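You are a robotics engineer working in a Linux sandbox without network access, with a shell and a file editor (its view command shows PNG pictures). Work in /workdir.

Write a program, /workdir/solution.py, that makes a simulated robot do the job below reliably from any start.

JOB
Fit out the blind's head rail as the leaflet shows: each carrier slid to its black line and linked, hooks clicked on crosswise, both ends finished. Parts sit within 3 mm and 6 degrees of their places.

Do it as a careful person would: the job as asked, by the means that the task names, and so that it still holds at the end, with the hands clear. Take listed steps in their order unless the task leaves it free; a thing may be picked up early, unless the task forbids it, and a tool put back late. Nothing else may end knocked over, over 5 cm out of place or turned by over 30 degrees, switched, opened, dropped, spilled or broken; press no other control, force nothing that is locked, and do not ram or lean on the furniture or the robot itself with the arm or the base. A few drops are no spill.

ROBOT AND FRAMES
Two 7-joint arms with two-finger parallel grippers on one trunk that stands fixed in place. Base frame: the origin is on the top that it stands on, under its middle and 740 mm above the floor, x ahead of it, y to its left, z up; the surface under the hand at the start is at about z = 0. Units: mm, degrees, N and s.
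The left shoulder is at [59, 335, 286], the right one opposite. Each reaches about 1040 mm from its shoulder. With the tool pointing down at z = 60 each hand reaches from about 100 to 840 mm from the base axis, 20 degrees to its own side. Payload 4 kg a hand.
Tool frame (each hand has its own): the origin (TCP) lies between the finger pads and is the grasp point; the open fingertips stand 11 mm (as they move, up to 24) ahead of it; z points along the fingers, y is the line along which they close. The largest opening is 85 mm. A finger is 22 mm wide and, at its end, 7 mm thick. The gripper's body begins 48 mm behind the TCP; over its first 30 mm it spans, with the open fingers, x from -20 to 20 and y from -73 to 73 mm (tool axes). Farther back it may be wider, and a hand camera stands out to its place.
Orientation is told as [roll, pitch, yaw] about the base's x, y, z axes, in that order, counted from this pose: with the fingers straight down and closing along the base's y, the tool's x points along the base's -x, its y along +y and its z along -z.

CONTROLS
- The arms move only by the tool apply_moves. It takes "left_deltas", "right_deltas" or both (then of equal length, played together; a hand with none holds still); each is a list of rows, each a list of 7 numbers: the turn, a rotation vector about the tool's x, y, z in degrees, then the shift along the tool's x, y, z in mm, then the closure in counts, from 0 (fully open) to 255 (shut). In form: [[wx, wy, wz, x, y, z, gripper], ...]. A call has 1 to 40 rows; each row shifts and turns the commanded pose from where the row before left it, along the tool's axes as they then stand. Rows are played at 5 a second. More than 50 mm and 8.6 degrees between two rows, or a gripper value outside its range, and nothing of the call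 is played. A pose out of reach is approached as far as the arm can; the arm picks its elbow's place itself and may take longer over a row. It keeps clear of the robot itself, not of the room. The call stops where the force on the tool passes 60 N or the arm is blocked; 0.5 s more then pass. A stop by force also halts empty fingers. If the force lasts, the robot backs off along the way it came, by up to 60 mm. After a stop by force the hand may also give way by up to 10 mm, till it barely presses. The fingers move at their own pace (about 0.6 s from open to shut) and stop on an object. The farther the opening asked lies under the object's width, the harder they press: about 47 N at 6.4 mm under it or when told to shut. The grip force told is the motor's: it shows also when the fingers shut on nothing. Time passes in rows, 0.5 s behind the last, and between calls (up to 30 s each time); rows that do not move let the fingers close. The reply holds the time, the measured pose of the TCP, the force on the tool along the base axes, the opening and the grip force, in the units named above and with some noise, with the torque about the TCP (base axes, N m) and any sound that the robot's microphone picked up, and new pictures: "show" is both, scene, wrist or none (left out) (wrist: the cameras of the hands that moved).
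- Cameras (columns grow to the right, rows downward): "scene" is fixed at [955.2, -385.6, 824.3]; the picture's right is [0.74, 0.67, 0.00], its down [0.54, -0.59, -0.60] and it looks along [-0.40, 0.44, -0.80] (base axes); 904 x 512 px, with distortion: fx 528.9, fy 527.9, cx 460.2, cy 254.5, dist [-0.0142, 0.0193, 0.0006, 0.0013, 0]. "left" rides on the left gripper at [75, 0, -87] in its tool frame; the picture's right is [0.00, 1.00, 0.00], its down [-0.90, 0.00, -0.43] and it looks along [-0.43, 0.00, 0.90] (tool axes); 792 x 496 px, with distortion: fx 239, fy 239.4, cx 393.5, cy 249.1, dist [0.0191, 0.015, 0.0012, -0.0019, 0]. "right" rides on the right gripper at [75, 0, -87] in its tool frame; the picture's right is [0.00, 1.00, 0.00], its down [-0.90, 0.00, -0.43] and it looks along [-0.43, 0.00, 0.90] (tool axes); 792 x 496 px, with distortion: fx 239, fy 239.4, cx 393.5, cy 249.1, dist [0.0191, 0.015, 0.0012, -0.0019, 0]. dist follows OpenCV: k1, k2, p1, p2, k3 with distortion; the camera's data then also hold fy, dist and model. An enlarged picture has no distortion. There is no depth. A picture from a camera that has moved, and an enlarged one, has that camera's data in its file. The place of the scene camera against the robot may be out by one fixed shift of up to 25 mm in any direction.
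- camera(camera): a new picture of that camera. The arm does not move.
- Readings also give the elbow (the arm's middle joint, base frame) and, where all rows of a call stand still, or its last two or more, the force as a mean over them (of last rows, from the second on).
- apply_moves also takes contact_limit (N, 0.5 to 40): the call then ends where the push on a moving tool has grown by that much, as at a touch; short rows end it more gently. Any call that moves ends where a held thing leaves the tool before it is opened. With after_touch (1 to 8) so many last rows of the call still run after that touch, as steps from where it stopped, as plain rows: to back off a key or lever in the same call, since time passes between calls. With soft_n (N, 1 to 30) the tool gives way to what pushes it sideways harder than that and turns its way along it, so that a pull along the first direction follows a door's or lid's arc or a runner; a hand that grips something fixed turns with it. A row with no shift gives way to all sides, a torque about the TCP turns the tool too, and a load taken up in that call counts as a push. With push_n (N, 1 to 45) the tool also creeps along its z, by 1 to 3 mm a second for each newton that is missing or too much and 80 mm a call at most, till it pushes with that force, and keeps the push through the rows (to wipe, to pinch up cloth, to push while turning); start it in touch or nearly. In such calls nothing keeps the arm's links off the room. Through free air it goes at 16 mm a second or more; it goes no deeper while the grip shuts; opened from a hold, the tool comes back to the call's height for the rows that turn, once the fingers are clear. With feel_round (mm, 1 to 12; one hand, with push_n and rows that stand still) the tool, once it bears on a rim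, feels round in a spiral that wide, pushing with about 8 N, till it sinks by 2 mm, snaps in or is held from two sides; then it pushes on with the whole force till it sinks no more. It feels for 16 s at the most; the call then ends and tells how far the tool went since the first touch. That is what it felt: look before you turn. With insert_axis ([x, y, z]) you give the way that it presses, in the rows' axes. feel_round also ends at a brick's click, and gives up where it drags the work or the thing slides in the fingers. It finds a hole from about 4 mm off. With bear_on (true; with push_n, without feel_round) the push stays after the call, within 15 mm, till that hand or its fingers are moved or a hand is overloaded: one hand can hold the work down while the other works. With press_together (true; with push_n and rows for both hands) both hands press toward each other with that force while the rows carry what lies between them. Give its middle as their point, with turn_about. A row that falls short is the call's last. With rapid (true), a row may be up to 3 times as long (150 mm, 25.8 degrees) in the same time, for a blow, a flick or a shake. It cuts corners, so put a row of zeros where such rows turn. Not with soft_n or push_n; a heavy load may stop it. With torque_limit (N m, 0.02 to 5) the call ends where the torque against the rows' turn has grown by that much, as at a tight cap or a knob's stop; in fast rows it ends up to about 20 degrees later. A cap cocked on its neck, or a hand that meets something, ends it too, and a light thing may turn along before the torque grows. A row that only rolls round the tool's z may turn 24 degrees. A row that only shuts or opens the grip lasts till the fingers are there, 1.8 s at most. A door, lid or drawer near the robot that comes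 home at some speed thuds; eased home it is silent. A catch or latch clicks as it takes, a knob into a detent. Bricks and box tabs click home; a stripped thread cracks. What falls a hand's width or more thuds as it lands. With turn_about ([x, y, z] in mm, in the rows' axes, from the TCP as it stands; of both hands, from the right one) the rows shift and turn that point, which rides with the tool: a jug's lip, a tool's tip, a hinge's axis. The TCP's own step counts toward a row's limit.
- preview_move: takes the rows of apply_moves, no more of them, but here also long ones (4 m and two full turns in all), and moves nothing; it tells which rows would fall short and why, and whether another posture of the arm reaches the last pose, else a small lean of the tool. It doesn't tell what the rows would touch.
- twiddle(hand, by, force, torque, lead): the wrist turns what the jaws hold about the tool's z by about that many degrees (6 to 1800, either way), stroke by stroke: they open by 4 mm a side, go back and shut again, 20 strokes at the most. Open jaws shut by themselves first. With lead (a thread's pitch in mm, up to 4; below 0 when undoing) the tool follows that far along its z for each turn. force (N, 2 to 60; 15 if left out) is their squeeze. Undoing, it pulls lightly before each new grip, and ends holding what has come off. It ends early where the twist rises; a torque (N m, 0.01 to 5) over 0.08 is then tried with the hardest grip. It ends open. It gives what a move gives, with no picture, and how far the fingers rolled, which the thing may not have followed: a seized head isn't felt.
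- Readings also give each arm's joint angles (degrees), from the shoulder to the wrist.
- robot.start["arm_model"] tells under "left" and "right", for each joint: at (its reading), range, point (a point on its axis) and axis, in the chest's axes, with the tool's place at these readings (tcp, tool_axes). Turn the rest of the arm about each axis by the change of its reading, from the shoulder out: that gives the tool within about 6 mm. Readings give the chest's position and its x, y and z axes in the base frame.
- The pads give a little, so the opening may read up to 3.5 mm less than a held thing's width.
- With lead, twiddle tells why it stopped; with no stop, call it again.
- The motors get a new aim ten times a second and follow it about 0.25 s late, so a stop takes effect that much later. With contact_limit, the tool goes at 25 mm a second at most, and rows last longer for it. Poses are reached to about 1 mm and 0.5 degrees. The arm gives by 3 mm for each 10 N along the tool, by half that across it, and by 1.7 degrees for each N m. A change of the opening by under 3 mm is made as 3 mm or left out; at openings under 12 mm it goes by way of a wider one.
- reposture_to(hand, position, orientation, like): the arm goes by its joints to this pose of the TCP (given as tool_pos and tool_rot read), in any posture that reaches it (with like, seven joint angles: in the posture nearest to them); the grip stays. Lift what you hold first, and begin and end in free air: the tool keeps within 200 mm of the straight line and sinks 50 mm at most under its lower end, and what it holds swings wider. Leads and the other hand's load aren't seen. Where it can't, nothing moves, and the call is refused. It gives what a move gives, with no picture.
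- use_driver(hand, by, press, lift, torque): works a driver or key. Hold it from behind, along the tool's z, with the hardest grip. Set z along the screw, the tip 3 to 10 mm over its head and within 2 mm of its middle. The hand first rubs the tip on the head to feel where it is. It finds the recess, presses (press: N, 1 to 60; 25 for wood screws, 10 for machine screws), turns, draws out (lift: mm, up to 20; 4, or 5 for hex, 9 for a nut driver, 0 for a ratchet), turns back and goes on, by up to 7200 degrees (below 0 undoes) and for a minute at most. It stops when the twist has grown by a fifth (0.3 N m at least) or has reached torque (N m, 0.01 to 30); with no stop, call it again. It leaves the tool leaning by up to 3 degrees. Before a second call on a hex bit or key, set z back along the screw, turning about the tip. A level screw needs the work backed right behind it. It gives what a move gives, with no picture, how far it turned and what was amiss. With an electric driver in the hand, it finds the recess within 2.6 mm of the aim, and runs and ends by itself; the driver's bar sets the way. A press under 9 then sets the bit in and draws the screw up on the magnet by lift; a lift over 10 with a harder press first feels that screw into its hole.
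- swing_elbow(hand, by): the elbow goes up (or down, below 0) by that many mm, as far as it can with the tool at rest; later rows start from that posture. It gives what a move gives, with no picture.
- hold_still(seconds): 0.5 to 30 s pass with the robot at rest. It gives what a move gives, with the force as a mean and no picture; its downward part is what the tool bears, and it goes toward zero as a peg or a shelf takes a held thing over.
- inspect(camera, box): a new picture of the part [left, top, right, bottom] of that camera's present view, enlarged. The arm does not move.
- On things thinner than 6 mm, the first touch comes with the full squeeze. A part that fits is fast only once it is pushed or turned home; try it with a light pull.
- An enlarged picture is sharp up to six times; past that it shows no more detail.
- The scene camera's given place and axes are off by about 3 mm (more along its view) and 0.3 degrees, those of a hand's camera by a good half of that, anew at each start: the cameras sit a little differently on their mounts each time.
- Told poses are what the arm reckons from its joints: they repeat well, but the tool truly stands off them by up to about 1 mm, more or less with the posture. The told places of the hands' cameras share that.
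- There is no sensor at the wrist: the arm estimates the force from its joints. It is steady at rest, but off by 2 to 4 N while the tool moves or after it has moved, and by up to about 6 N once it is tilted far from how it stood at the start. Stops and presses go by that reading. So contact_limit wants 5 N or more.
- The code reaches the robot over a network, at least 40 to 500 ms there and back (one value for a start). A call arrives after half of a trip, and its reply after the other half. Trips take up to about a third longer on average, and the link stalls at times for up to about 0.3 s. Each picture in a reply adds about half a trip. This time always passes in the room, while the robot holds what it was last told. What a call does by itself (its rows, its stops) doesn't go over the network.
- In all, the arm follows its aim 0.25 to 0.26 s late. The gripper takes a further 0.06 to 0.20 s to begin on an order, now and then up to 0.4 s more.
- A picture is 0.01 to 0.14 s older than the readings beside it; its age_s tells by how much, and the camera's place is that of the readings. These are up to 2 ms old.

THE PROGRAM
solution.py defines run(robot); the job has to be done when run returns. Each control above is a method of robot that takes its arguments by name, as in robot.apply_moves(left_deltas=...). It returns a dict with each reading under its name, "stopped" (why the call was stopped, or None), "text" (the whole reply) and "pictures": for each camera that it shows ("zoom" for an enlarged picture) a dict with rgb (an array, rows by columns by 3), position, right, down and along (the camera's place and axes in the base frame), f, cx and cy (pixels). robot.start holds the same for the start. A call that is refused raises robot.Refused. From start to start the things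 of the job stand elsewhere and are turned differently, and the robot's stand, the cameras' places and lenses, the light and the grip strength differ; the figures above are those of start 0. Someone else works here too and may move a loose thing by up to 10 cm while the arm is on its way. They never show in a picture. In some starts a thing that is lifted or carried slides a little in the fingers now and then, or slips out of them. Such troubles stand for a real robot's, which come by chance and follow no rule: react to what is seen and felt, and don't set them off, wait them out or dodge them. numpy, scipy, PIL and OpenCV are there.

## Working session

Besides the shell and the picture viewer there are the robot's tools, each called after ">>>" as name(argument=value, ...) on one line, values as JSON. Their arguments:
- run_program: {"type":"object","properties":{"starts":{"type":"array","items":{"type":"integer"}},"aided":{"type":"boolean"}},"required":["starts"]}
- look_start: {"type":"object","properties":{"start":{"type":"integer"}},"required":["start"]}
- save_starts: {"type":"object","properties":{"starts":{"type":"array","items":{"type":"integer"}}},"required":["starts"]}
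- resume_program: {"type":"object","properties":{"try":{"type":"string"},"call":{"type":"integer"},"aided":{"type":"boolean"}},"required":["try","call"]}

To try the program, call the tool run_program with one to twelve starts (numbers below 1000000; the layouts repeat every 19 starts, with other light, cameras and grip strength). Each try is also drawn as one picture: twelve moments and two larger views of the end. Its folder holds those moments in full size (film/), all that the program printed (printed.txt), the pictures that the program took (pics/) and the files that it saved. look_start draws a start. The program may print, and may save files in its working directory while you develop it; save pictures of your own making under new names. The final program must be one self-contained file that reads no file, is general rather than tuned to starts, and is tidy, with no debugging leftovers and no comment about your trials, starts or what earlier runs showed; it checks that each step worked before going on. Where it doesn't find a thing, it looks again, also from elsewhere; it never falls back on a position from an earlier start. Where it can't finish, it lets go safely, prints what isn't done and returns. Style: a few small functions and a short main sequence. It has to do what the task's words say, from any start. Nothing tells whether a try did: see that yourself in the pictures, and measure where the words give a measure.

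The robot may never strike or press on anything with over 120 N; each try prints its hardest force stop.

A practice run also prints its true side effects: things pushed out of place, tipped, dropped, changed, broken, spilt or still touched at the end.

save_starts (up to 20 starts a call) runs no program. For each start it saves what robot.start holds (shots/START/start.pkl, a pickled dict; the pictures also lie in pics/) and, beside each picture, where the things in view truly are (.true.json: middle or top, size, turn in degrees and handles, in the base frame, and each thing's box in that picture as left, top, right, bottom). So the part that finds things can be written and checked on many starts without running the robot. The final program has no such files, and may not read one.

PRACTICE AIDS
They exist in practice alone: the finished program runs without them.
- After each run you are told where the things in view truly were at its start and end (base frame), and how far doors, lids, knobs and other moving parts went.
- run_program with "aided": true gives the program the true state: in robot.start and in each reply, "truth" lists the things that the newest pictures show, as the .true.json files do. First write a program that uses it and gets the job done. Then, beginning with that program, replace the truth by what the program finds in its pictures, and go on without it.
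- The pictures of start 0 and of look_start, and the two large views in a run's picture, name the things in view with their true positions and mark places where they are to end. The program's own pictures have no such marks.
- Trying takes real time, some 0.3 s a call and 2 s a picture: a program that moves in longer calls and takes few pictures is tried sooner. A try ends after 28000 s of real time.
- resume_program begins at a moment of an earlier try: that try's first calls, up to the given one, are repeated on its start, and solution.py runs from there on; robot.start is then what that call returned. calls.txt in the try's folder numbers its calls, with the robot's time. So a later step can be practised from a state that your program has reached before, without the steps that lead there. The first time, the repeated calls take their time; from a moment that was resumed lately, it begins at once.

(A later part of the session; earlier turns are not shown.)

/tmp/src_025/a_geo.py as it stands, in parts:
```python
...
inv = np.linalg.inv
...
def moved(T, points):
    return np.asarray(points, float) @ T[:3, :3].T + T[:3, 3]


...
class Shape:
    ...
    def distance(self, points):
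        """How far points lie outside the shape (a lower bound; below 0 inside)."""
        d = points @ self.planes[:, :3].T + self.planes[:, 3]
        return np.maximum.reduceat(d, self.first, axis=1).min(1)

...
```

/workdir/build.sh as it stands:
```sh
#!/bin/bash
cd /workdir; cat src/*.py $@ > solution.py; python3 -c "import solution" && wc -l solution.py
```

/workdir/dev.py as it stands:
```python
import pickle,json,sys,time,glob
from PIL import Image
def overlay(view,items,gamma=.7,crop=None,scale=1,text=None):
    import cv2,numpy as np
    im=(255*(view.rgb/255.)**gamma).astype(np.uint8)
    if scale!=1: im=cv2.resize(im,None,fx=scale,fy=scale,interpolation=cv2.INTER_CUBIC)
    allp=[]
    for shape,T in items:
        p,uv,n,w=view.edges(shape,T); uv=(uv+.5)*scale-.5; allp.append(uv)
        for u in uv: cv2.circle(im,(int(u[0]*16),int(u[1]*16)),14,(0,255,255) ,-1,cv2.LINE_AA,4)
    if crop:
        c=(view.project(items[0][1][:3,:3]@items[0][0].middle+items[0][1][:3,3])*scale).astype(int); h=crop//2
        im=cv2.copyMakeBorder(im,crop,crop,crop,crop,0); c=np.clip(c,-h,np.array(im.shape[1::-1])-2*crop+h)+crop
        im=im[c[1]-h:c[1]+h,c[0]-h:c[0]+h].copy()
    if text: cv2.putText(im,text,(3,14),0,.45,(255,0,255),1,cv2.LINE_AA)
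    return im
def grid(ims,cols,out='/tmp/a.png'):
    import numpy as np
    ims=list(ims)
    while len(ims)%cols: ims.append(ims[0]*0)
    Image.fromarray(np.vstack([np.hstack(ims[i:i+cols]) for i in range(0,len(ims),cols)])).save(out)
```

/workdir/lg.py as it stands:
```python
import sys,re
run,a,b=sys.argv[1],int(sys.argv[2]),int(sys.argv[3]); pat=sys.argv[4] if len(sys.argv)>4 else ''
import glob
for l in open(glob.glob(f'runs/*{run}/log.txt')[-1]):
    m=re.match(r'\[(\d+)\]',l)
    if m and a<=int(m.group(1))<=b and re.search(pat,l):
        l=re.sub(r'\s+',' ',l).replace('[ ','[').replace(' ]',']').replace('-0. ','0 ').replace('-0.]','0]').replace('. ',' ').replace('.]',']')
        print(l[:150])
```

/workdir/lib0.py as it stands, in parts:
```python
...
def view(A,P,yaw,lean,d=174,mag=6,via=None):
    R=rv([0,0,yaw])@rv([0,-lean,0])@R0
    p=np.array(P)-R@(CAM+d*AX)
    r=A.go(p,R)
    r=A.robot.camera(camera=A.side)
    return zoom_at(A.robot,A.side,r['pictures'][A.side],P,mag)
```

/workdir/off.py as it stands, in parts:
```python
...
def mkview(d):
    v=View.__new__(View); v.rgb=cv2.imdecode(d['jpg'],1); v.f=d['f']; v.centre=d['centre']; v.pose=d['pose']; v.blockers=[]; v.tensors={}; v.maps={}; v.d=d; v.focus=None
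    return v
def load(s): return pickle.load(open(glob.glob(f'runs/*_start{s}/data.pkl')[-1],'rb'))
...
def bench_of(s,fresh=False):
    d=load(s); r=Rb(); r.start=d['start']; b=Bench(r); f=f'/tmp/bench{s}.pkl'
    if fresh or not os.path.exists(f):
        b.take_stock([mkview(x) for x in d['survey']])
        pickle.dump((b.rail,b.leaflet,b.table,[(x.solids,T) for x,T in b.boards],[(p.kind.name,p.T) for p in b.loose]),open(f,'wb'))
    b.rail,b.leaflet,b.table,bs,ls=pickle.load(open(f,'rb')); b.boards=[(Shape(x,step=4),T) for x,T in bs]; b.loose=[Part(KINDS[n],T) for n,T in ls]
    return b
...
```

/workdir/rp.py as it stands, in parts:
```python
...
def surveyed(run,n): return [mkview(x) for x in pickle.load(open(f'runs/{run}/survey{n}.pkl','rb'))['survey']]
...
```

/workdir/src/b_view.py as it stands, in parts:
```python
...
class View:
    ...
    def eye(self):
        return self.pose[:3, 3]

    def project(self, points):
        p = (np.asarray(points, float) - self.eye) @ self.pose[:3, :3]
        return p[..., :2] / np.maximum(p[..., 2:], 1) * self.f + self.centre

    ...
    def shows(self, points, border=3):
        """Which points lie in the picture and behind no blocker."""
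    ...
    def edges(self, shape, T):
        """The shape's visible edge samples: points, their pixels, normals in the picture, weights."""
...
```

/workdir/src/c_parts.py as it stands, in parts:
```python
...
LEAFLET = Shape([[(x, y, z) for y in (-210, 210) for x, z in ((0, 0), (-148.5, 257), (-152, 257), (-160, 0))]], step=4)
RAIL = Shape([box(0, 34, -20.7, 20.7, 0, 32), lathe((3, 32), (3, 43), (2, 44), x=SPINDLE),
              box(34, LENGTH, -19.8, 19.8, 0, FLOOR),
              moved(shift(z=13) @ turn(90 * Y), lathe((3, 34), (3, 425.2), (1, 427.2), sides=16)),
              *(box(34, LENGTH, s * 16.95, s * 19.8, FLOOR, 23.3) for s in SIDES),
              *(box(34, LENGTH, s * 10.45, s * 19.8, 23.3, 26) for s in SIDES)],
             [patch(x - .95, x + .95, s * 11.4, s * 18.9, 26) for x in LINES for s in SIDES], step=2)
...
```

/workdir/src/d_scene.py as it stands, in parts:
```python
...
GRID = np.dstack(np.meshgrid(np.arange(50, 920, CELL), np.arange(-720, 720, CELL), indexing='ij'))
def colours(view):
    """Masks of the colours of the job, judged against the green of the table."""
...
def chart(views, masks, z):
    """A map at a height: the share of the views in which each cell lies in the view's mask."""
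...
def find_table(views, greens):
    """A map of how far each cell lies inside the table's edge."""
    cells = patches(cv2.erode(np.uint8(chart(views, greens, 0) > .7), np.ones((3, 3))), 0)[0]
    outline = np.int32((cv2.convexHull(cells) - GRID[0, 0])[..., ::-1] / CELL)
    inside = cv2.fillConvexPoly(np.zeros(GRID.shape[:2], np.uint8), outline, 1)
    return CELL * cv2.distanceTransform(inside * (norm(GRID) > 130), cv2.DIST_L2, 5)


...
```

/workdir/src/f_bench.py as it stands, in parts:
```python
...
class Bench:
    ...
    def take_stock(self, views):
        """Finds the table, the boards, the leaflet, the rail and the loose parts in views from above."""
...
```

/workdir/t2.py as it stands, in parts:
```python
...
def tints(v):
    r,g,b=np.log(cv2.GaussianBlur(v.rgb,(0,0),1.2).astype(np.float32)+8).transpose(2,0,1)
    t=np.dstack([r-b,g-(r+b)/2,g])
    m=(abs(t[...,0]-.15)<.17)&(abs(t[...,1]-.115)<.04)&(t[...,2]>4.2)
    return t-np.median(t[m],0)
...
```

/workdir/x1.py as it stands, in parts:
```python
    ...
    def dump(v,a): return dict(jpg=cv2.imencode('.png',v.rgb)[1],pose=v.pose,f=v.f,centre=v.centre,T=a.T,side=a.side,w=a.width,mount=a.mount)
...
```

>>> run_program(starts=[134,136,138,140,149,150])

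```text
start 134: the program ran to its end; ended at 1556 s after 862 calls; force stops 0; side effects: none; picture: runs/027_start134/film.png
truly, at the start (base frame, mm): blind head rail middle [420.0, 30.0, 22.0], turned 90.0 degrees; slat carrier middle [681.0, 92.0, 30.0], turned 64.0 degrees; slat carrier middle [615.0, 245.0, 33.0], turned -38.0 degrees; slat carrier middle [510.0, 336.0, 33.0], turned -171.0 degrees; slat carrier middle [478.0, 165.0, 29.0], turned -139.0 degrees; slat carrier middle [673.0, 315.0, 33.0], turned 172.0 degrees; red end stop middle [559.0, 132.0, 26.0], turned -108.0 degrees; grey end plug middle [611.0, 114.0, 24.0], turned -6.0 degrees; blue spacer link middle [579.0, -244.0, 15.0], turned -78.0 degrees; blue spacer link middle [615.0, -300.0, 15.0], turned -90.0 degrees; blue spacer link middle [585.0, -108.0, 15.0], turned -107.0 degrees; blue spacer link middle [669.0, -198.0, 14.0], turned -167.0 degrees; black slat hook middle [532.0, -161.0, 16.0], turned 118.0 degrees; black slat hook middle [479.0, -207.0, 8.0], turned 52.0 degrees; black slat hook middle [394.0, -234.0, 8.0], turned 98.0 degrees; black slat hook middle [493.0, -110.0, 13.0], turned 119.0 degrees
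truly, at the end (base frame, mm): blind head rail middle [422.0, 30.0, 22.0], turned 90.0 degrees; slat carrier middle [422.0, 194.0, 28.0], turned 90.0 degrees; slat carrier middle [422.0, -49.0, 28.0], turned -90.0 degrees; slat carrier middle [422.0, 32.0, 28.0], turned 90.0 degrees; slat carrier middle [422.0, 112.0, 28.0], turned 90.0 degrees; slat carrier middle [421.0, -130.0, 28.0], turned 90.0 degrees; red end stop middle [422.0, 226.0, 21.0], turned -90.0 degrees; grey end plug middle [422.0, 246.0, 16.0], turned 90.0 degrees; blue spacer link middle [422.0, 72.0, 46.0], turned 89.0 degrees; blue spacer link middle [422.0, -9.0, 46.0], turned -90.0 degrees; blue spacer link middle [422.0, -90.0, 46.0], turned -90.0 degrees; blue spacer link middle [422.0, 153.0, 46.0], turned -91.0 degrees; black slat hook middle [422.0, -49.0, 60.0], turned 90.0 degrees; black slat hook middle [422.0, 112.0, 60.0], turned 90.0 degrees; black slat hook middle [422.0, 32.0, 60.0], turned -91.0 degrees; black slat hook middle [421.0, -130.0, 60.0], turned -90.0 degrees
Part 12 (hook): the hook did not come between the fingers.
The head rail is fitted out.

start 136: the program ran to its end; ended at 255 s after 111 calls; force stops 0; side effects: none; picture: runs/027_start136/film.png
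truly, at the start (base frame, mm): blind head rail middle [370.0, 80.0, 22.0], turned 90.0 degrees; slat carrier middle [486.0, 428.0, 30.0], turned -150.0 degrees; slat carrier middle [402.0, 347.0, 25.0], turned -135.0 degrees; slat carrier middle [419.0, 186.0, 25.0], turned 84.0 degrees; slat carrier middle [493.0, 326.0, 33.0], turned -85.0 degrees; slat carrier middle [604.0, 162.0, 33.0], turned 169.0 degrees; red end stop middle [644.0, 248.0, 7.0], turned -162.0 degrees; grey end plug middle [625.0, 436.0, 12.0], turned 41.0 degrees; blue spacer link middle [331.0, -183.0, 7.0], turned 60.0 degrees; blue spacer link middle [546.0, -158.0, 15.0], turned -163.0 degrees; blue spacer link middle [565.0, -80.0, 15.0], turned 180.0 degrees; blue spacer link middle [579.0, -16.0, 15.0], turned 121.0 degrees; black slat hook middle [419.0, -192.0, 8.0], turned -89.0 degrees; black slat hook middle [418.0, -239.0, 8.0], turned 150.0 degrees; black slat hook middle [562.0, -250.0, 15.0], turned -67.0 degrees; black slat hook middle [515.0, 13.0, 16.0], turned -154.0 degrees
truly, at the end (base frame, mm): blind head rail middle [370.0, 80.0, 22.0], turned 90.0 degrees; slat carrier middle [486.0, 428.0, 30.0], turned -150.0 degrees; slat carrier middle [402.0, 347.0, 25.0], turned -135.0 degrees; slat carrier middle [419.0, 186.0, 25.0], turned 84.0 degrees; slat carrier middle [493.0, 326.0, 33.0], turned -85.0 degrees; slat carrier middle [603.0, 162.0, 33.0], turned 169.0 degrees; red end stop middle [644.0, 248.0, 7.0], turned -162.0 degrees; grey end plug middle [625.0, 436.0, 12.0], turned 41.0 degrees; blue spacer link middle [331.0, -183.0, 7.0], turned 60.0 degrees; blue spacer link middle [546.0, -158.0, 15.0], turned -163.0 degrees; blue spacer link middle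 [565.0, -80.0, 15.0], turned 180.0 degrees; blue spacer link middle [579.0, -16.0, 15.0], turned 121.0 degrees; black slat hook middle [419.0, -192.0, 8.0], turned -89.0 degrees; black slat hook middle [418.0, -239.0, 8.0], turned 150.0 degrees; black slat hook middle [562.0, -250.0, 15.0], turned -67.0 degrees; black slat hook middle [515.0, 13.0, 16.0], turned -154.0 degrees
Part 1 (carrier): the leaflet was not found.
Part 1 (carrier): the leaflet was not found.
Part 1 (carrier): the leaflet was not found.
Part 1 (carrier): the left hand met something.
Not done or not sure: carrier (part 1), carrier (part 2), carrier (part 3), carrier (part 4), carrier (part 5), end stop (part 6), end plug (part 7), link (part 8), link (part 9), link (part 10), link (part 11), hook (part 12), hook (part 13), hook (part 14), hook (part 15), hook (part 16), wand eye (part 17)

start 138: the program ran to its end; ended at 599 s after 321 calls; force stops 0; side effects: none; picture: runs/027_start138/film.png
truly, at the start (base frame, mm): blind head rail middle [370.0, -20.0, 22.0], turned 90.0 degrees; slat carrier middle [635.0, 275.0, 28.0], turned 81.0 degrees; slat carrier middle [508.0, 188.0, 33.0], turned -78.0 degrees; slat carrier middle [452.0, 227.0, 33.0], turned 23.0 degrees; slat carrier middle [482.0, 310.0, 33.0], turned -136.0 degrees; slat carrier middle [576.0, 13.0, 30.0], turned 68.0 degrees; red end stop middle [638.0, 77.0, 7.0], turned -170.0 degrees; grey end plug middle [572.0, 215.0, 24.0], turned 90.0 degrees; blue spacer link middle [555.0, -302.0, 15.0], turned 95.0 degrees; blue spacer link middle [361.0, -319.0, 7.0], turned -175.0 degrees; blue spacer link middle [562.0, -191.0, 15.0], turned -115.0 degrees; blue spacer link middle [565.0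, -110.0, 15.0], turned -148.0 degrees; black slat hook middle [498.0, -338.0, 25.0], turned 91.0 degrees; black slat hook middle [508.0, -236.0, 16.0], turned -6.0 degrees; black slat hook middle [410.0, -223.0, 9.0], turned 98.0 degrees; black slat hook middle [442.0, -188.0, 8.0], turned -17.0 degrees
truly, at the end (base frame, mm): blind head rail middle [370.0, -20.0, 22.0], turned 90.0 degrees; slat carrier middle [370.0, 144.0, 28.0], turned -90.0 degrees; slat carrier middle [369.0, -18.0, 28.0], turned 90.0 degrees; slat carrier middle [370.0, -99.0, 28.0], turned -90.0 degrees; slat carrier middle [369.0, 63.0, 28.0], turned 90.0 degrees; slat carrier middle [369.0, -181.0, 28.0], turned -90.0 degrees; red end stop middle [638.0, 77.0, 7.0], turned -170.0 degrees; grey end plug middle [572.0, 215.0, 24.0], turned 90.0 degrees; blue spacer link middle [555.0, -302.0, 15.0], turned 95.0 degrees; blue spacer link middle [361.0, -319.0, 7.0], turned -175.0 degrees; blue spacer link middle [562.0, -191.0, 15.0], turned -115.0 degrees; blue spacer link middle [565.0, -110.0, 15.0], turned -148.0 degrees; black slat hook middle [498.0, -338.0, 25.0], turned 91.0 degrees; black slat hook middle [508.0, -236.0, 16.0], turned -6.0 degrees; black slat hook middle [410.0, -223.0, 9.0], turned 98.0 degrees; black slat hook middle [442.0, -188.0, 8.0], turned -17.0 degrees
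Part 6 (end stop): no end stop was found.
Part 6 (end stop): no end stop was found.
Part 6 (end stop): no end stop was found.
Part 6 (end stop): no end stop was found.
Not done or not sure: end stop (part 6), end plug (part 7), link (part 8), link (part 9), link (part 10), link (part 11), hook (part 12), hook (part 13), hook (part 14), hook (part 15), hook (part 16), wand eye (part 17)

start 140: the program ran to its end; ended at 870 s after 496 calls; force stops 0; side effects: none; picture: runs/027_start140/film.png
truly, at the start (base frame, mm): blind head rail middle [316.0, 24.0, 22.0], turned -134.0 degrees; slat carrier middle [567.0, 48.0, 33.0], turned -110.0 degrees; slat carrier middle [721.0, 209.0, 33.0], turned 150.0 degrees; slat carrier middle [580.0, 222.0, 25.0], turned 73.0 degrees; slat carrier middle [546.0, 168.0, 25.0], turned 114.0 degrees; slat carrier middle [577.0, -70.0, 29.0], turned -175.0 degrees; red end stop middle [634.0, 28.0, 26.0], turned -137.0 degrees; grey end plug middle [765.0, 97.0, 21.0], turned -81.0 degrees; blue spacer link middle [342.0, -216.0, 15.0], turned -26.0 degrees; blue spacer link middle [286.0, -287.0, 15.0], turned 113.0 degrees; blue spacer link middle [407.0, -185.0, 15.0], turned 135.0 degrees; blue spacer link middle [343.0, -332.0, 12.0], turned -153.0 degrees; black slat hook middle [245.0, -223.0, 25.0], turned 45.0 degrees; black slat hook middle [226.0, -169.0, 9.0], turned 28.0 degrees; black slat hook middle [258.0, -139.0, 12.0], turned 150.0 degrees; black slat hook middle [370.0, -124.0, 16.0], turned 147.0 degrees
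truly, at the end (base frame, mm): blind head rail middle [319.0, 27.0, 22.0], turned -133.0 degrees; slat carrier middle [374.0, 84.0, 28.0], turned 47.0 degrees; slat carrier middle [318.0, 26.0, 28.0], turned -133.0 degrees; slat carrier middle [263.0, -33.0, 28.0], turned 47.0 degrees; slat carrier middle [430.0, 143.0, 28.0], turned -133.0 degrees; slat carrier middle [207.0, -92.0, 28.0], turned -134.0 degrees; red end stop middle [185.0, -115.0, 21.0], turned -133.0 degrees; grey end plug middle [172.0, -129.0, 16.0], turned -133.0 degrees; blue spacer link middle [346.0, 55.0, 46.0], turned -133.0 degrees; blue spacer link middle [290.0, -4.0, 46.0], turned 46.0 degrees; blue spacer link middle [402.0, 114.0, 46.0], turned -134.0 degrees; blue spacer link middle [348.0, -342.0, 7.0], turned -151.0 degrees; black slat hook middle [245.0, -223.0, 25.0], turned 45.0 degrees; black slat hook middle [226.0, -169.0, 9.0], turned 28.0 degrees; black slat hook middle [258.0, -139.0, 12.0], turned 150.0 degrees; black slat hook middle [370.0, -124.0, 16.0], turned 147.0 degrees
Part 11 (link): no way was found to take the link.
Part 11 (link): no way was found to take the link.
Part 11 (link): no way was found to take the link.
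Part 11 (link): no way was found to take the link.
Not done or not sure: link (part 11), hook (part 12), hook (part 13), hook (part 14), hook (part 15), hook (part 16), wand eye (part 17)

start 149: the program ran to its end; ended at 1638 s after 801 calls; force stops 0; side effects: none; picture: runs/027_start149/film.png
truly, at the start (base frame, mm): blind head rail middle [419.0, -62.0, 22.0], turned 90.0 degrees; slat carrier middle [584.0, -40.0, 29.0], turned 125.0 degrees; slat carrier middle [496.0, 45.0, 33.0], turned -68.0 degrees; slat carrier middle [576.0, 165.0, 33.0], turned -128.0 degrees; slat carrier middle [473.0, 239.0, 28.0], turned 179.0 degrees; slat carrier middle [679.0, 24.0, 30.0], turned 149.0 degrees; red end stop middle [661.0, 119.0, 26.0], turned 108.0 degrees; grey end plug middle [656.0, 180.0, 24.0], turned 163.0 degrees; blue spacer link middle [615.0, -350.0, 15.0], turned 180.0 degrees; blue spacer link middle [615.0, -290.0, 15.0], turned 180.0 degrees; blue spacer link middle [615.0, -230.0, 15.0], turned 180.0 degrees; blue spacer link middle [645.0, -106.0, 13.0], turned 148.0 degrees; black slat hook middle [408.0, -306.0, 9.0], turned 22.0 degrees; black slat hook middle [471.0, -402.0, 8.0], turned -65.0 degrees; black slat hook middle [503.0, -317.0, 16.0], turned -72.0 degrees; black slat hook middle [541.0, -229.0, 16.0], turned -2.0 degrees
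truly, at the end (base frame, mm): blind head rail middle [420.0, -63.0, 22.0], turned 89.0 degrees; slat carrier middle [419.0, -223.0, 28.0], turned 89.0 degrees; slat carrier middle [420.0, -142.0, 28.0], turned -91.0 degrees; slat carrier middle [421.0, -61.0, 28.0], turned 89.0 degrees; slat carrier middle [421.0, 20.0, 28.0], turned 89.0 degrees; slat carrier middle [422.0, 102.0, 28.0], turned 89.0 degrees; red end stop middle [422.0, 134.0, 21.0], turned 90.0 degrees; grey end plug middle [422.0, 153.0, 16.0], turned 89.0 degrees; blue spacer link middle [421.0, -102.0, 46.0], turned -91.0 degrees; blue spacer link middle [420.0, -182.0, 46.0], turned -91.0 degrees; blue spacer link middle [422.0, -20.0, 46.0], turned -91.0 degrees; blue spacer link middle [422.0, 60.0, 46.0], turned 89.0 degrees; black slat hook middle [422.0, 102.0, 60.0], turned -91.0 degrees; black slat hook middle [421.0, 20.0, 60.0], turned -90.0 degrees; black slat hook middle [419.0, -223.0, 60.0], turned -91.0 degrees; black slat hook middle [420.0, -142.0, 60.0], turned 90.0 degrees
Part 9 (link): the link did not come between the fingers.
The head rail is fitted out.

start 150: the program ran to its end; ended at 1896 s after 938 calls; force stops 0; side effects: none; picture: runs/027_start150/film.png
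truly, at the start (base frame, mm): blind head rail middle [367.0, -133.0, 22.0], turned 90.0 degrees; slat carrier middle [488.0, -30.0, 33.0], turned 90.0 degrees; slat carrier middle [434.0, 29.0, 30.0], turned 12.0 degrees; slat carrier middle [550.0, 116.0, 33.0], turned 146.0 degrees; slat carrier middle [509.0, 26.0, 33.0], turned 158.0 degrees; slat carrier middle [634.0, -74.0, 28.0], turned 4.0 degrees; red end stop middle [536.0, -49.0, 26.0], turned 34.0 degrees; grey end plug middle [637.0, 140.0, 12.0], turned 45.0 degrees; blue spacer link middle [557.0, -386.0, 15.0], turned -46.0 degrees; blue spacer link middle [562.0, -322.0, 15.0], turned 5.0 degrees; blue spacer link middle [565.0, -280.0, 15.0], turned 180.0 degrees; blue spacer link middle [583.0, -217.0, 15.0], turned 79.0 degrees; black slat hook middle [357.0, -444.0, 8.0], turned -68.0 degrees; black slat hook middle [426.0, -309.0, 8.0], turned 90.0 degrees; black slat hook middle [449.0, -440.0, 15.0], turned -176.0 degrees; black slat hook middle [487.0, -224.0, 16.0], turned -7.0 degrees
truly, at the end (base frame, mm): blind head rail middle [367.0, -141.0, 22.0], turned 90.0 degrees; slat carrier middle [368.0, -300.0, 28.0], turned -90.0 degrees; slat carrier middle [366.0, -58.0, 28.0], turned -90.0 degrees; slat carrier middle [367.0, -221.0, 28.0], turned 90.0 degrees; slat carrier middle [367.0, -140.0, 28.0], turned 91.0 degrees; slat carrier middle [366.0, 24.0, 28.0], turned -90.0 degrees; red end stop middle [365.0, 55.0, 21.0], turned -90.0 degrees; grey end plug middle [365.0, 74.0, 16.0], turned 90.0 degrees; blue spacer link middle [366.0, -98.0, 46.0], turned 91.0 degrees; blue spacer link middle [367.0, -180.0, 46.0], turned 91.0 degrees; blue spacer link middle [368.0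, -261.0, 46.0], turned 91.0 degrees; blue spacer link middle [365.0, -16.0, 46.0], turned 89.0 degrees; black slat hook middle [367.0, -140.0, 60.0], turned 91.0 degrees; black slat hook middle [366.0, 24.0, 60.0], turned 91.0 degrees; black slat hook middle [366.0, -58.0, 60.0], turned -89.0 degrees; black slat hook middle [368.0, -300.0, 60.0], turned 90.0 degrees
The head rail is fitted out.
```

```bash
cd /workdir; ls runs/027_start136/*.pkl runs/027_start138/survey*; cat > tb.py <<'E'
from rp import *
import off
_f=off.find_leaflet
def f(*a): r=_f(*a); print('leaflet',round(r[1],2),r[0][:2,3],r[0][:2,0],end=' '); f.r=r; return r
off.find_leaflet=f
ims=[]
for p in sorted(glob.glob('runs/027_start136/survey*.pkl'),key=lambda f:int(f.split('survey')[-1][:-4])):
    n=int(p.split('survey')[-1][:-4]); b=bench_of(60); b.leaflet=None; b.rail=None; vs=surveyed('027_start136',n)
    try: b.take_stock(vs); print('ok')
    except Trouble as e: print(e)
    if not ims:
        for v in vs:
            im=v.rgb.copy()
            for u in v.edges(LEAFLET,f.r[0])[1]: cv2.circle(im,tuple(map(int,u)),2,(0,255,255),-1)
            ims.append(cv2.resize(im,(396,248)))
cv2.imwrite('/tmp/a.png',np.vstack([np.hstack(ims[:4]),np.hstack(ims[4:])])[...,::-1])
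E
python3 tb.py; python3 lg.py 027_start136 96 111 | cut -c1-160 | tail -14; python3 -c "
from PIL import Image; im=Image.open('runs/027_start134/film.png'); print(im.size); w,h=im.size; im.crop((0,int(h*.55),w,h)).save('/tmp/b.png')"
```

```text
runs/027_start136/state0.pkl
runs/027_start136/state26.pkl
runs/027_start136/state48.pkl
runs/027_start136/state70.pkl
runs/027_start136/state92.pkl
runs/027_start136/survey26.pkl
runs/027_start136/survey48.pkl
runs/027_start136/survey70.pkl
runs/027_start136/survey92.pkl
runs/027_start138/survey26.pkl
runs/027_start138/survey276.pkl
runs/027_start138/survey298.pkl
runs/027_start138/survey320.pkl
leaflet 0.57 [328.76 118.55] [ 1.   -0.01] the leaflet was not found
leaflet 0.59 [329.49 116.96] [1. 0.] the leaflet was not found
leaflet 0.56 [328.78 119.48] [ 1. -0.] the leaflet was not found
leaflet 0.68 [326.8  119.23] [ 1.   -0.02] ok
[100] l [604.3 161.9 86.7] e [0.5 0 -0.7] 0.2 F [-3.1 0.9 -0.1] w 27.6 p [583 56 -7] 
[101] l [604 162.1 57.3] e [0.1 0.1 -0.1] 0.3 F [-1.6 1.6 0.7] w 27.6 p [578 53 -7] 
[102] fingers 0 18.9 [-1.5 1.7 0.7] 
[103] l [368.8 330.2 143.5] e [-0.3 -0.4 -0.5] 0.3 F [-1 0.6 -1.8] w 18.9 p [353 40 89] 
[104] l [368.6 330.9 85.3] e [-0.5 0.3 10.4] 0.3 F [0 2 2] w 18.9 p [330 28 89] STOP the force on the tool changed by as much as 
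[105] l [369.4 330.4 85.1] e [0.3 -0.2 10.2] 0.3 F [-0.3 1.4 1.2] w 18.9 p [329 27 88] STOP the force on the tool changed by as much as 
[105] TROUBLE put_in the left hand met something 
[105] MAKE_SAFE 
[106] l [603.8 161.4 143.8] e [-0.1 -0.6 -0.2] 0.7 F [-2.2 0.2 0.8] w 18.9 p [595 64 -6] 
[107] l [603.9 162.2 79.5] e [0 0.2 0.1] 0.5 F [-1.7 0.9 1.4] w 18.9 p [583 56 -7] 
[108] l [603.6 162.1 57.3] e [-0.3 0.1 0.3] 0.1 F [-0.2 0.9 1.5] w 18.9 p [578 53 -7] 
[109] fingers 28.0 27.6 [0.2 0.8 1.1] 
[110] l [603.4 162 86.9] e [-0.3 0.1 -0.1] 0.1 F [-1.6 2.6 -1.2] w 27.6 p [583 56 -7] 
[111] l [309.7 630 230.1] e [-0.3 0 0.1] 0.4 F [-0.6 1.8 1.4] w 27.6 p [463 61 0] 
(1280, 1000)
```

View /tmp/a.png

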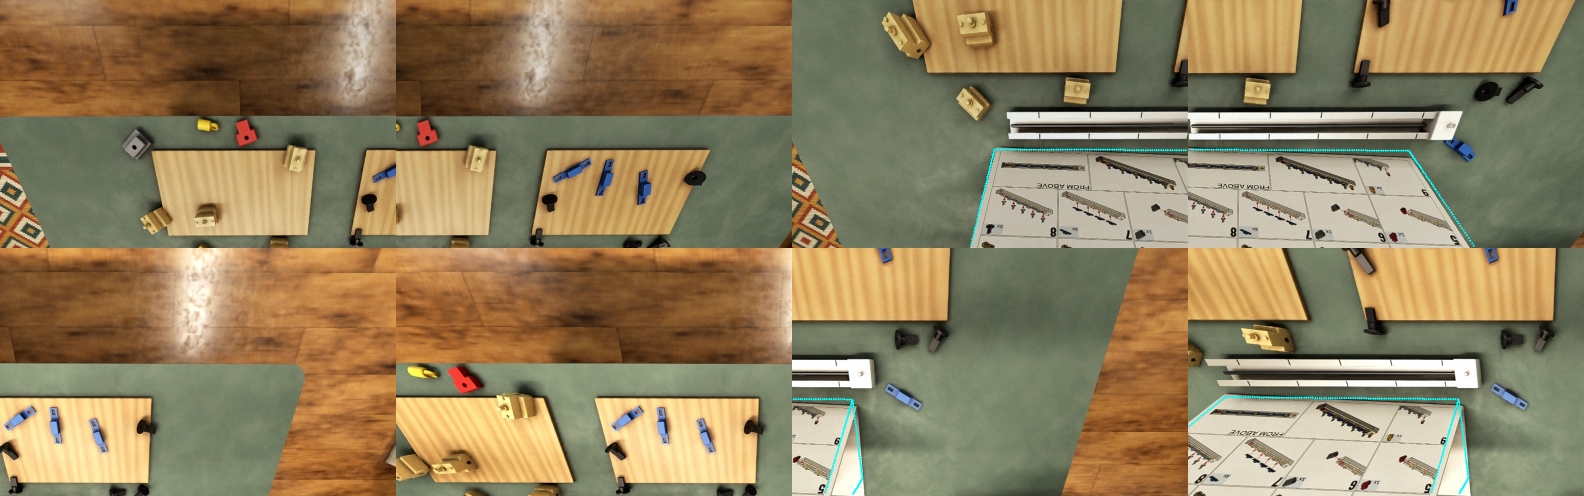

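View /tmp/b.png

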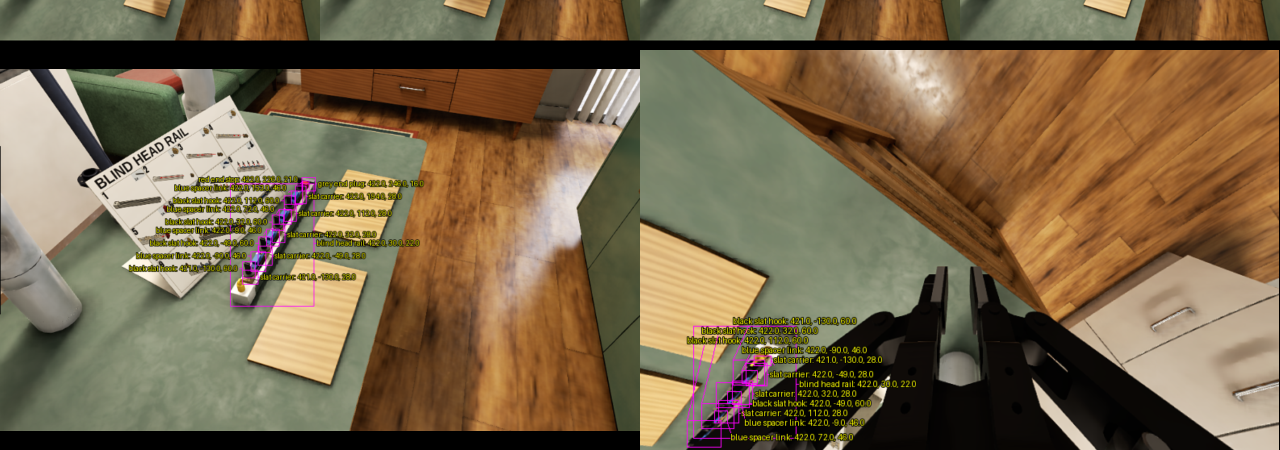

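```bash
cd /workdir; cat > /tmp/probe.py <<'E'

def run(robot):
    np.set_printoptions(precision=1, suppress=True, linewidth=200)
    s = 'left'
    def go(z, n=1, **o):
        r = robot.apply_moves(left_deltas=[[0,0,0,0,0,z/n,255]]*n + [[0]*6+[255]], **o)
        print(z, np.array(r['left_tool_pos']), 'F', np.array(r['left_contact_force']), 'J', np.array(r['left_joint angles']).round(), 'E', np.array(r['left_elbow']).round(), (r['stopped'] or '')[:150]); return r
    go(0)
    go(45, contact_limit=10)
    for i in range(5): go(5)
    r = robot.camera(camera='scene')
    go(-30)
    go(30, contact_limit=10)
    go(-30)
    go(30, 6)
E
./build.sh /tmp/probe.py
```

```text
1373 solution.py
```

>>> resume_program(try="027_start136", call=103)

```text
start 136: the program ran to its end; ended at 251 s after 12 calls; force stops 0; side effects: rail carrier5 is still touched; picture: runs/028_start136/film.png
truly, at the start (base frame, mm): blind head rail middle [370.0, 80.0, 22.0], turned 90.0 degrees; slat carrier middle [486.0, 428.0, 30.0], turned -150.0 degrees; slat carrier middle [402.0, 347.0, 25.0], turned -135.0 degrees; slat carrier middle [419.0, 186.0, 25.0], turned 84.0 degrees; slat carrier middle [493.0, 326.0, 33.0], turned -85.0 degrees; slat carrier middle [604.0, 162.0, 33.0], turned 169.0 degrees; red end stop middle [644.0, 248.0, 7.0], turned -162.0 degrees; grey end plug middle [625.0, 436.0, 12.0], turned 41.0 degrees; blue spacer link middle [331.0, -183.0, 7.0], turned 60.0 degrees; blue spacer link middle [546.0, -158.0, 15.0], turned -163.0 degrees; blue spacer link middle [565.0, -80.0, 15.0], turned 180.0 degrees; blue spacer link middle [579.0, -16.0, 15.0], turned 121.0 degrees; black slat hook middle [419.0, -192.0, 8.0], turned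 -89.0 degrees; black slat hook middle [418.0, -239.0, 8.0], turned 150.0 degrees; black slat hook middle [562.0, -250.0, 15.0], turned -67.0 degrees; black slat hook middle [515.0, 13.0, 16.0], turned -154.0 degrees
truly, at the end (base frame, mm): blind head rail middle [370.0, 80.0, 22.0], turned 90.0 degrees; slat carrier middle [486.0, 428.0, 30.0], turned -150.0 degrees; slat carrier middle [402.0, 347.0, 25.0], turned -135.0 degrees; slat carrier middle [419.0, 186.0, 25.0], turned 84.0 degrees; slat carrier middle [493.0, 326.0, 33.0], turned -85.0 degrees; slat carrier middle [370.0, 331.0, 60.0], turned 90.0 degrees; red end stop middle [644.0, 248.0, 7.0], turned -162.0 degrees; grey end plug middle [625.0, 436.0, 12.0], turned 41.0 degrees; blue spacer link middle [331.0, -183.0, 7.0], turned 60.0 degrees; blue spacer link middle [546.0, -158.0, 15.0], turned -163.0 degrees; blue spacer link middle [565.0, -80.0, 15.0], turned 180.0 degrees; blue spacer link middle [579.0, -16.0, 15.0], turned 121.0 degrees; black slat hook middle [419.0, -192.0, 8.0], turned -89.0 degrees; black slat hook middle [418.0, -239.0, 8.0], turned 150.0 degrees; black slat hook middle [562.0, -250.0, 15.0], turned -67.0 degrees; black slat hook middle [515.0, 13.0, 16.0], turned -154.0 degrees
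0 [369.  330.  143.4] F [-0.6  0.3 -1.9] J [-12.  15. -14. 125.   5.  40.  84.] E [166. 358. 692.] 
45 [369.2 330.3  98.5] F [0.3 0.7 3.2] J [-10.  22. -12. 128.   8.  31.  81.] E [210. 362. 678.] 
5 [368.4 330.4  93.4] F [0.5 0.8 1.5] J [-10.  22. -12. 129.   8.  30.  81.] E [215. 362. 676.] 
5 [368.7 330.4  88.8] F [-0.6  0.9  1. ] J [ -9.  23. -11. 129.   9.  28.  81.] E [220. 362. 674.] 
5 [368.6 330.3  85.2] F [-3.5  0.7  5.6] J [ -9.  24. -11. 129.   9.  28.  80.] E [224. 361. 672.] 
5 [368.8 330.2  85.1] F [-5.3  1.  19. ] J [ -8.  23. -11. 130.  10.  27.  80.] E [223. 360. 673.] 
5 [369.1 330.   84.8] F [-7.9  0.7 29.4] J [ -8.  23. -10. 130.  10.  27.  79.] E [223. 359. 673.] 
-30 [369.4 330.7 103.5] F [-1.8  0.8 -0.1] J [-10.  21. -12. 128.   8.  32.  82.] E [205. 362. 680.] 
30 [369.  330.5  85.3] F [-0.6  2.8  1.6] J [-10.  24. -12. 129.  10.  28.  80.] E [224. 363. 672.] stopped in row 1 (left hand): the force on the tool changed by as much as was asked; the commanded pose now lies on the row's line, as far along as th
-30 [369.4 330.2 115.4] F [-0.3  1.3  0.3] J [-11.  19. -14. 127.   8.  34.  82.] E [193. 362. 684.] 
30 [369.2 330.6  85.1] F [0.1 0.9 0.2] J [-10.  24. -12. 129.  10.  28.  80.] E [224. 364. 672.]
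```

```bash
cd /workdir; grep -a 'stock' runs/027_start136/log.txt | cut -c1-420; python3 lg.py 027_start136 92 99 'plan|seen'; grep -a 'stock' runs/027_start138/log.txt | cut -c1-330 | head -2; python3 lg.py 027_start140 0 430 'link.*was|plan link|no plan' | tail -12; cat > tb.py <<'E'
from rp import *
ims=[]
for run,n,p in (('027_start138',26,[638,77,7]),('027_start138',276,[638,77,7])):
    for v in surveyed(run,n):
        if v.shows(np.array([p],float),20)[0]:
            u=v.project(np.array(p,float)).astype(int); c=colours(v)
            red, green, blue = np.log(cv2.GaussianBlur(v.rgb, (0, 0), 1.2) + np.float32(8)).transpose(2, 0, 1)
            print(run,n,v.eye.round(),v.rgb[u[1],u[0]],[k for k in c if c[k][u[1],u[0]]], c['red'][u[1]-40:u[1]+40,u[0]-40:u[0]+40].sum())
            a=cv2.getRectSubPix(v.rgb,(120,120),tuple(map(float,u))); m=cv2.getRectSubPix(c['red']*255,(120,120),tuple(map(float,u)))
            ims.append(np.vstack([a,np.dstack([m]*3)]))
cv2.imwrite('/tmp/a.png',np.hstack(ims)[...,::-1])
E
python3 tb.py
```

```text
[92] stock [ 371.3 -133.4] [('ca', 604, 163, 30), ('ca', 420, 187, 22), ('st', 645, 251, 4), ('li', 330, -184, 0), ('li', 578, -12, 15), ('li', 564, -78, 11), ('li', 545, -157, 10), ('ho', 562, -250, 9), ('ho', 418, -238, 4), ('ho', 419, -191, 3), ('ho', 514, 14, 12), ('ho', 443, 23, 10)]
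[92] plan carrier [604.5 163.8 30.8] left cost 5.4 w 19 tilt 2 -> FINAL 0 crowd 0.0 1.0s 
[97] seen carrier 0.74 [604.1 162.1 31.9] was [604.5 163.8 30.8] tilt 0 low 7.3 
[97] plan carrier [604.1 162.1 31.9] left cost 4.6 w 19 tilt 0 -> FINAL 0 crowd 0.0 0.0s 
[26] stock [ 371.  -234.1] [('ca', 452, 228, 32), ('ca', 507, 188, 32), ('ca', 634, 275, 29), ('ca', 481, 311, 31), ('ca', 575, 14, 28), ('li', 361, -318, 5), ('ey', 526, 76, 14), ('pl', 566, 217, -6), ('ho', 508, -235, 14), ('ho', 410, -222, 7), ('ho', 442, -187, 5), ('ho', 493, -28, 6)]
[276] stock [ 371.8 -234.6] [('li', 362, -318, 9), ('ey', 528, 77, 16), ('pl', 566, 207, -24), ('ho', 508, -235, 16), ('ho', 443, -188, 6), ('ho', 409, -222, 9), ('ho', 492, -28, 5), ('ho', 582, 169, 50)]
[358] plan link [340.9 -216.4 15] left cost 0.9 w 13 tilt 1 -> FINAL 0 crowd 0.1 0.1s 
[373] plan link [343.4 -332.9 11.3] right cost 4.8 w 23.8 tilt 40 -> [350 -220 8] 15 crowd 0.0 0.2s 
[378] seen link 0.81 [348.7 -342.7 6.1] was [343.4 -332.9 11.3] tilt 90 low -0.5 
[378] no plan 
[382] seen link 0.79 [286.7 -287.3 14.3] was [284.4 -289.7 10.2] tilt 1 low 7.2 
[382] plan link [286.7 -287.3 14.3] right cost 3.9 w 23.8 tilt 30 -> [350 -240 8] 30 crowd 0.0 0.1s 
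[392] plan link [350 -240 14.9] left cost 1.4 w 13 tilt 0 -> FINAL 0 crowd 0.1 0.0s 
[397] seen link 0.73 [348.5 -239.9 13.6] was [350 -240 14.9] tilt 0 low 6.6 
[397] plan link [348.5 -239.9 13.6] left cost 1.2 w 13 tilt 0 -> FINAL 0 crowd 0.6 0.0s 
[412] no plan 
[417] seen link 0.8 [348.2 -342.9 5.6] was [348.7 -342.7 6.1] tilt 91 low -1.1 
[417] no plan 
027_start138 26 [666. 220. 422.] [200  59  56] ['red'] 1715
027_start138 26 [666. 220. 422.] [201  61  55] ['red'] 1686
027_start138 26 [ 663. -219.  421.] [233  74  70] ['red'] 1766
027_start138 276 [666. 274. 422.] [203  61  54] ['red'] 1765
027_start138 276 [666. 274. 422.] [209  66  58] ['red'] 1798
027_start138 276 [ 664. -273.  420.] [233  72  68] ['red'] 1881
```

View /tmp/a.png

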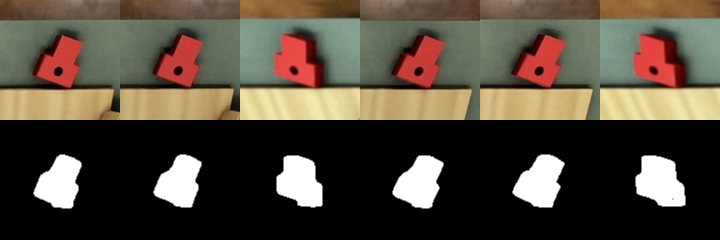

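```bash
cd /workdir; cat > tb.py <<'E'
from rp import *
ims=[]
for run,n in (('027_start138',26),('027_start136',92),('027_start140',28),('027_start134',26),('027_start149',28),('027_start150',28)):
    n=min(int(p.split('survey')[-1][:-4]) for p in glob.glob(f'runs/{run}/survey*.pkl')) if n<90 else n
    vs=surveyed(run,n); g=[colours(v)['table'] for v in vs]; c=chart(vs,g,0); t=find_table(vs,g)
    ims.append(np.uint8(np.dstack([(t>0)*120,c*255,c*0])))
cv2.imwrite('/tmp/a.png',cv2.resize(np.vstack([np.hstack(ims[:3]),np.hstack(ims[3:])]),None,fx=.8,fy=.8))
E
python3 tb.py
```

```text
(no output)
```

View /tmp/a.png

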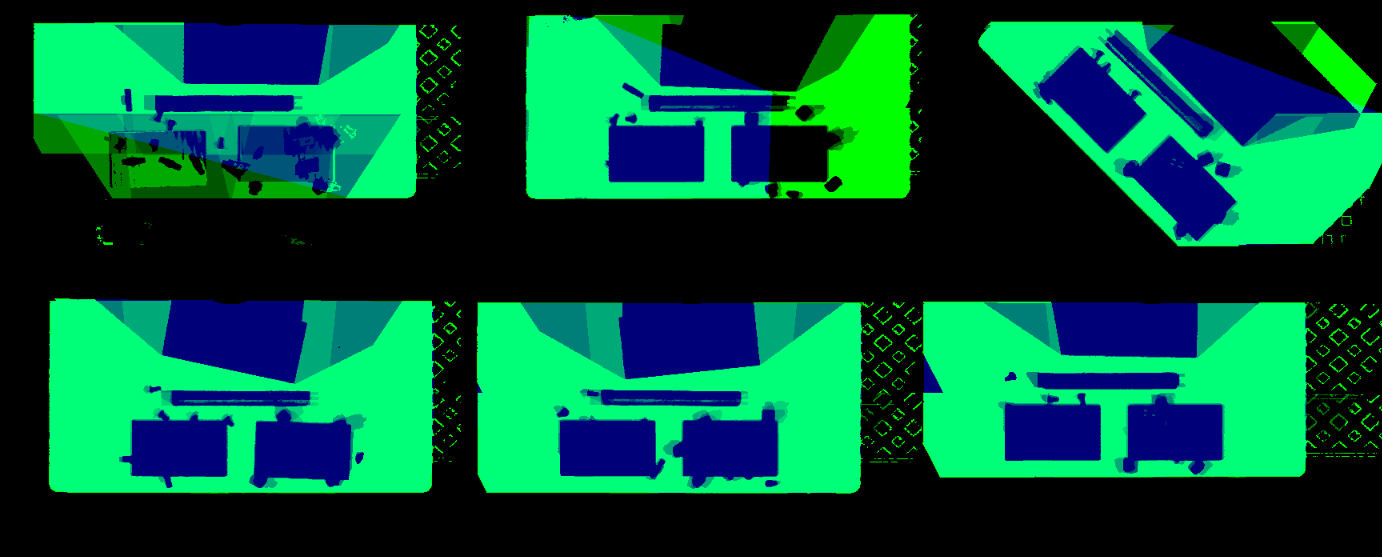

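```bash
cd /workdir; cat > tb.py <<'E'
from rp import *
def tints_of(view):
    red, green, blue = np.log(cv2.GaussianBlur(view.rgb, (0, 0), 1.2) + np.float32(8)).transpose(2, 0, 1)
    return np.dstack([red - blue, green - (red + blue) / 2, green])[::5,::5].reshape(-1,3)
def old(t):
    table=np.array([.15,.12,4.8])
    for _ in range(4): table=np.median(np.vstack([table,t[(abs(t-table)<[.2,.05,.7]).all(1)]]),0)
    return table
def truth(v,b):
    p=np.insert(GRID[::2,::2].reshape(-1,2),2,0,axis=1); ok=(b.table[::2,::2].ravel()>20)&(moved(inv(b.leaflet),p)[:,0]>0)&(RAIL.distance(moved(inv(b.rail),p))>15)
    for s,T in b.boards: ok&=s.distance(moved(inv(T),p))>10
    p=p[ok]; p=p[v.shows(p)]; uv=v.project(p).astype(int)
    red, green, blue = np.log(v.rgb[uv[:,1],uv[:,0]]+8.).T
    return np.median(np.c_[red - blue, green - (red + blue) / 2, green],0)
D=[]
for r in sorted(glob.glob('runs/02[2-7]_*')):
    fs=sorted(glob.glob(r+'/survey*.pkl'),key=lambda f:int(f.split('survey')[-1][:-4]))[:2]
    for f in fs:
        b=bench_of(57+int(r.split('start')[1])%19)
        for v in surveyed(r[5:],int(f.split('survey')[-1][:-4])): D.append((r[5:],tints_of(v),truth(v,b)))
for s in range(57,76):
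    b=bench_of(s)
    for x in load(s)['survey']: v=mkview(x); D.append((str(s),tints_of(v),truth(v,b)))
pickle.dump(D,open('/tmp/tints.pkl','wb'))
T=np.array([d[2] for d in D]); print(len(D),np.nanpercentile(T,[0,1,50,99,100],axis=0))
for r,t,tr in D:
    o=old(t)
    if abs(o-tr)[0]>.06 or abs(o-tr)[1]>.025: print(r,o,tr)
E
python3 tb.py
```

```text
400 [[-0.07  0.11  4.55]
 [-0.07  0.11  4.62]
 [ 0.13  0.13  4.86]
 [ 0.21  0.15  5.07]
 [ 0.22  0.15  5.09]]
027_start138 [0.39 0.11 5.32] [-0.07  0.14  4.94]
027_start138 [0.38 0.12 5.38] [-0.07  0.14  5.01]
027_start138 [0.32 0.1  5.36] [-0.07  0.14  4.93]
027_start138 [0.38 0.12 5.38] [-0.07  0.14  5.02]
```

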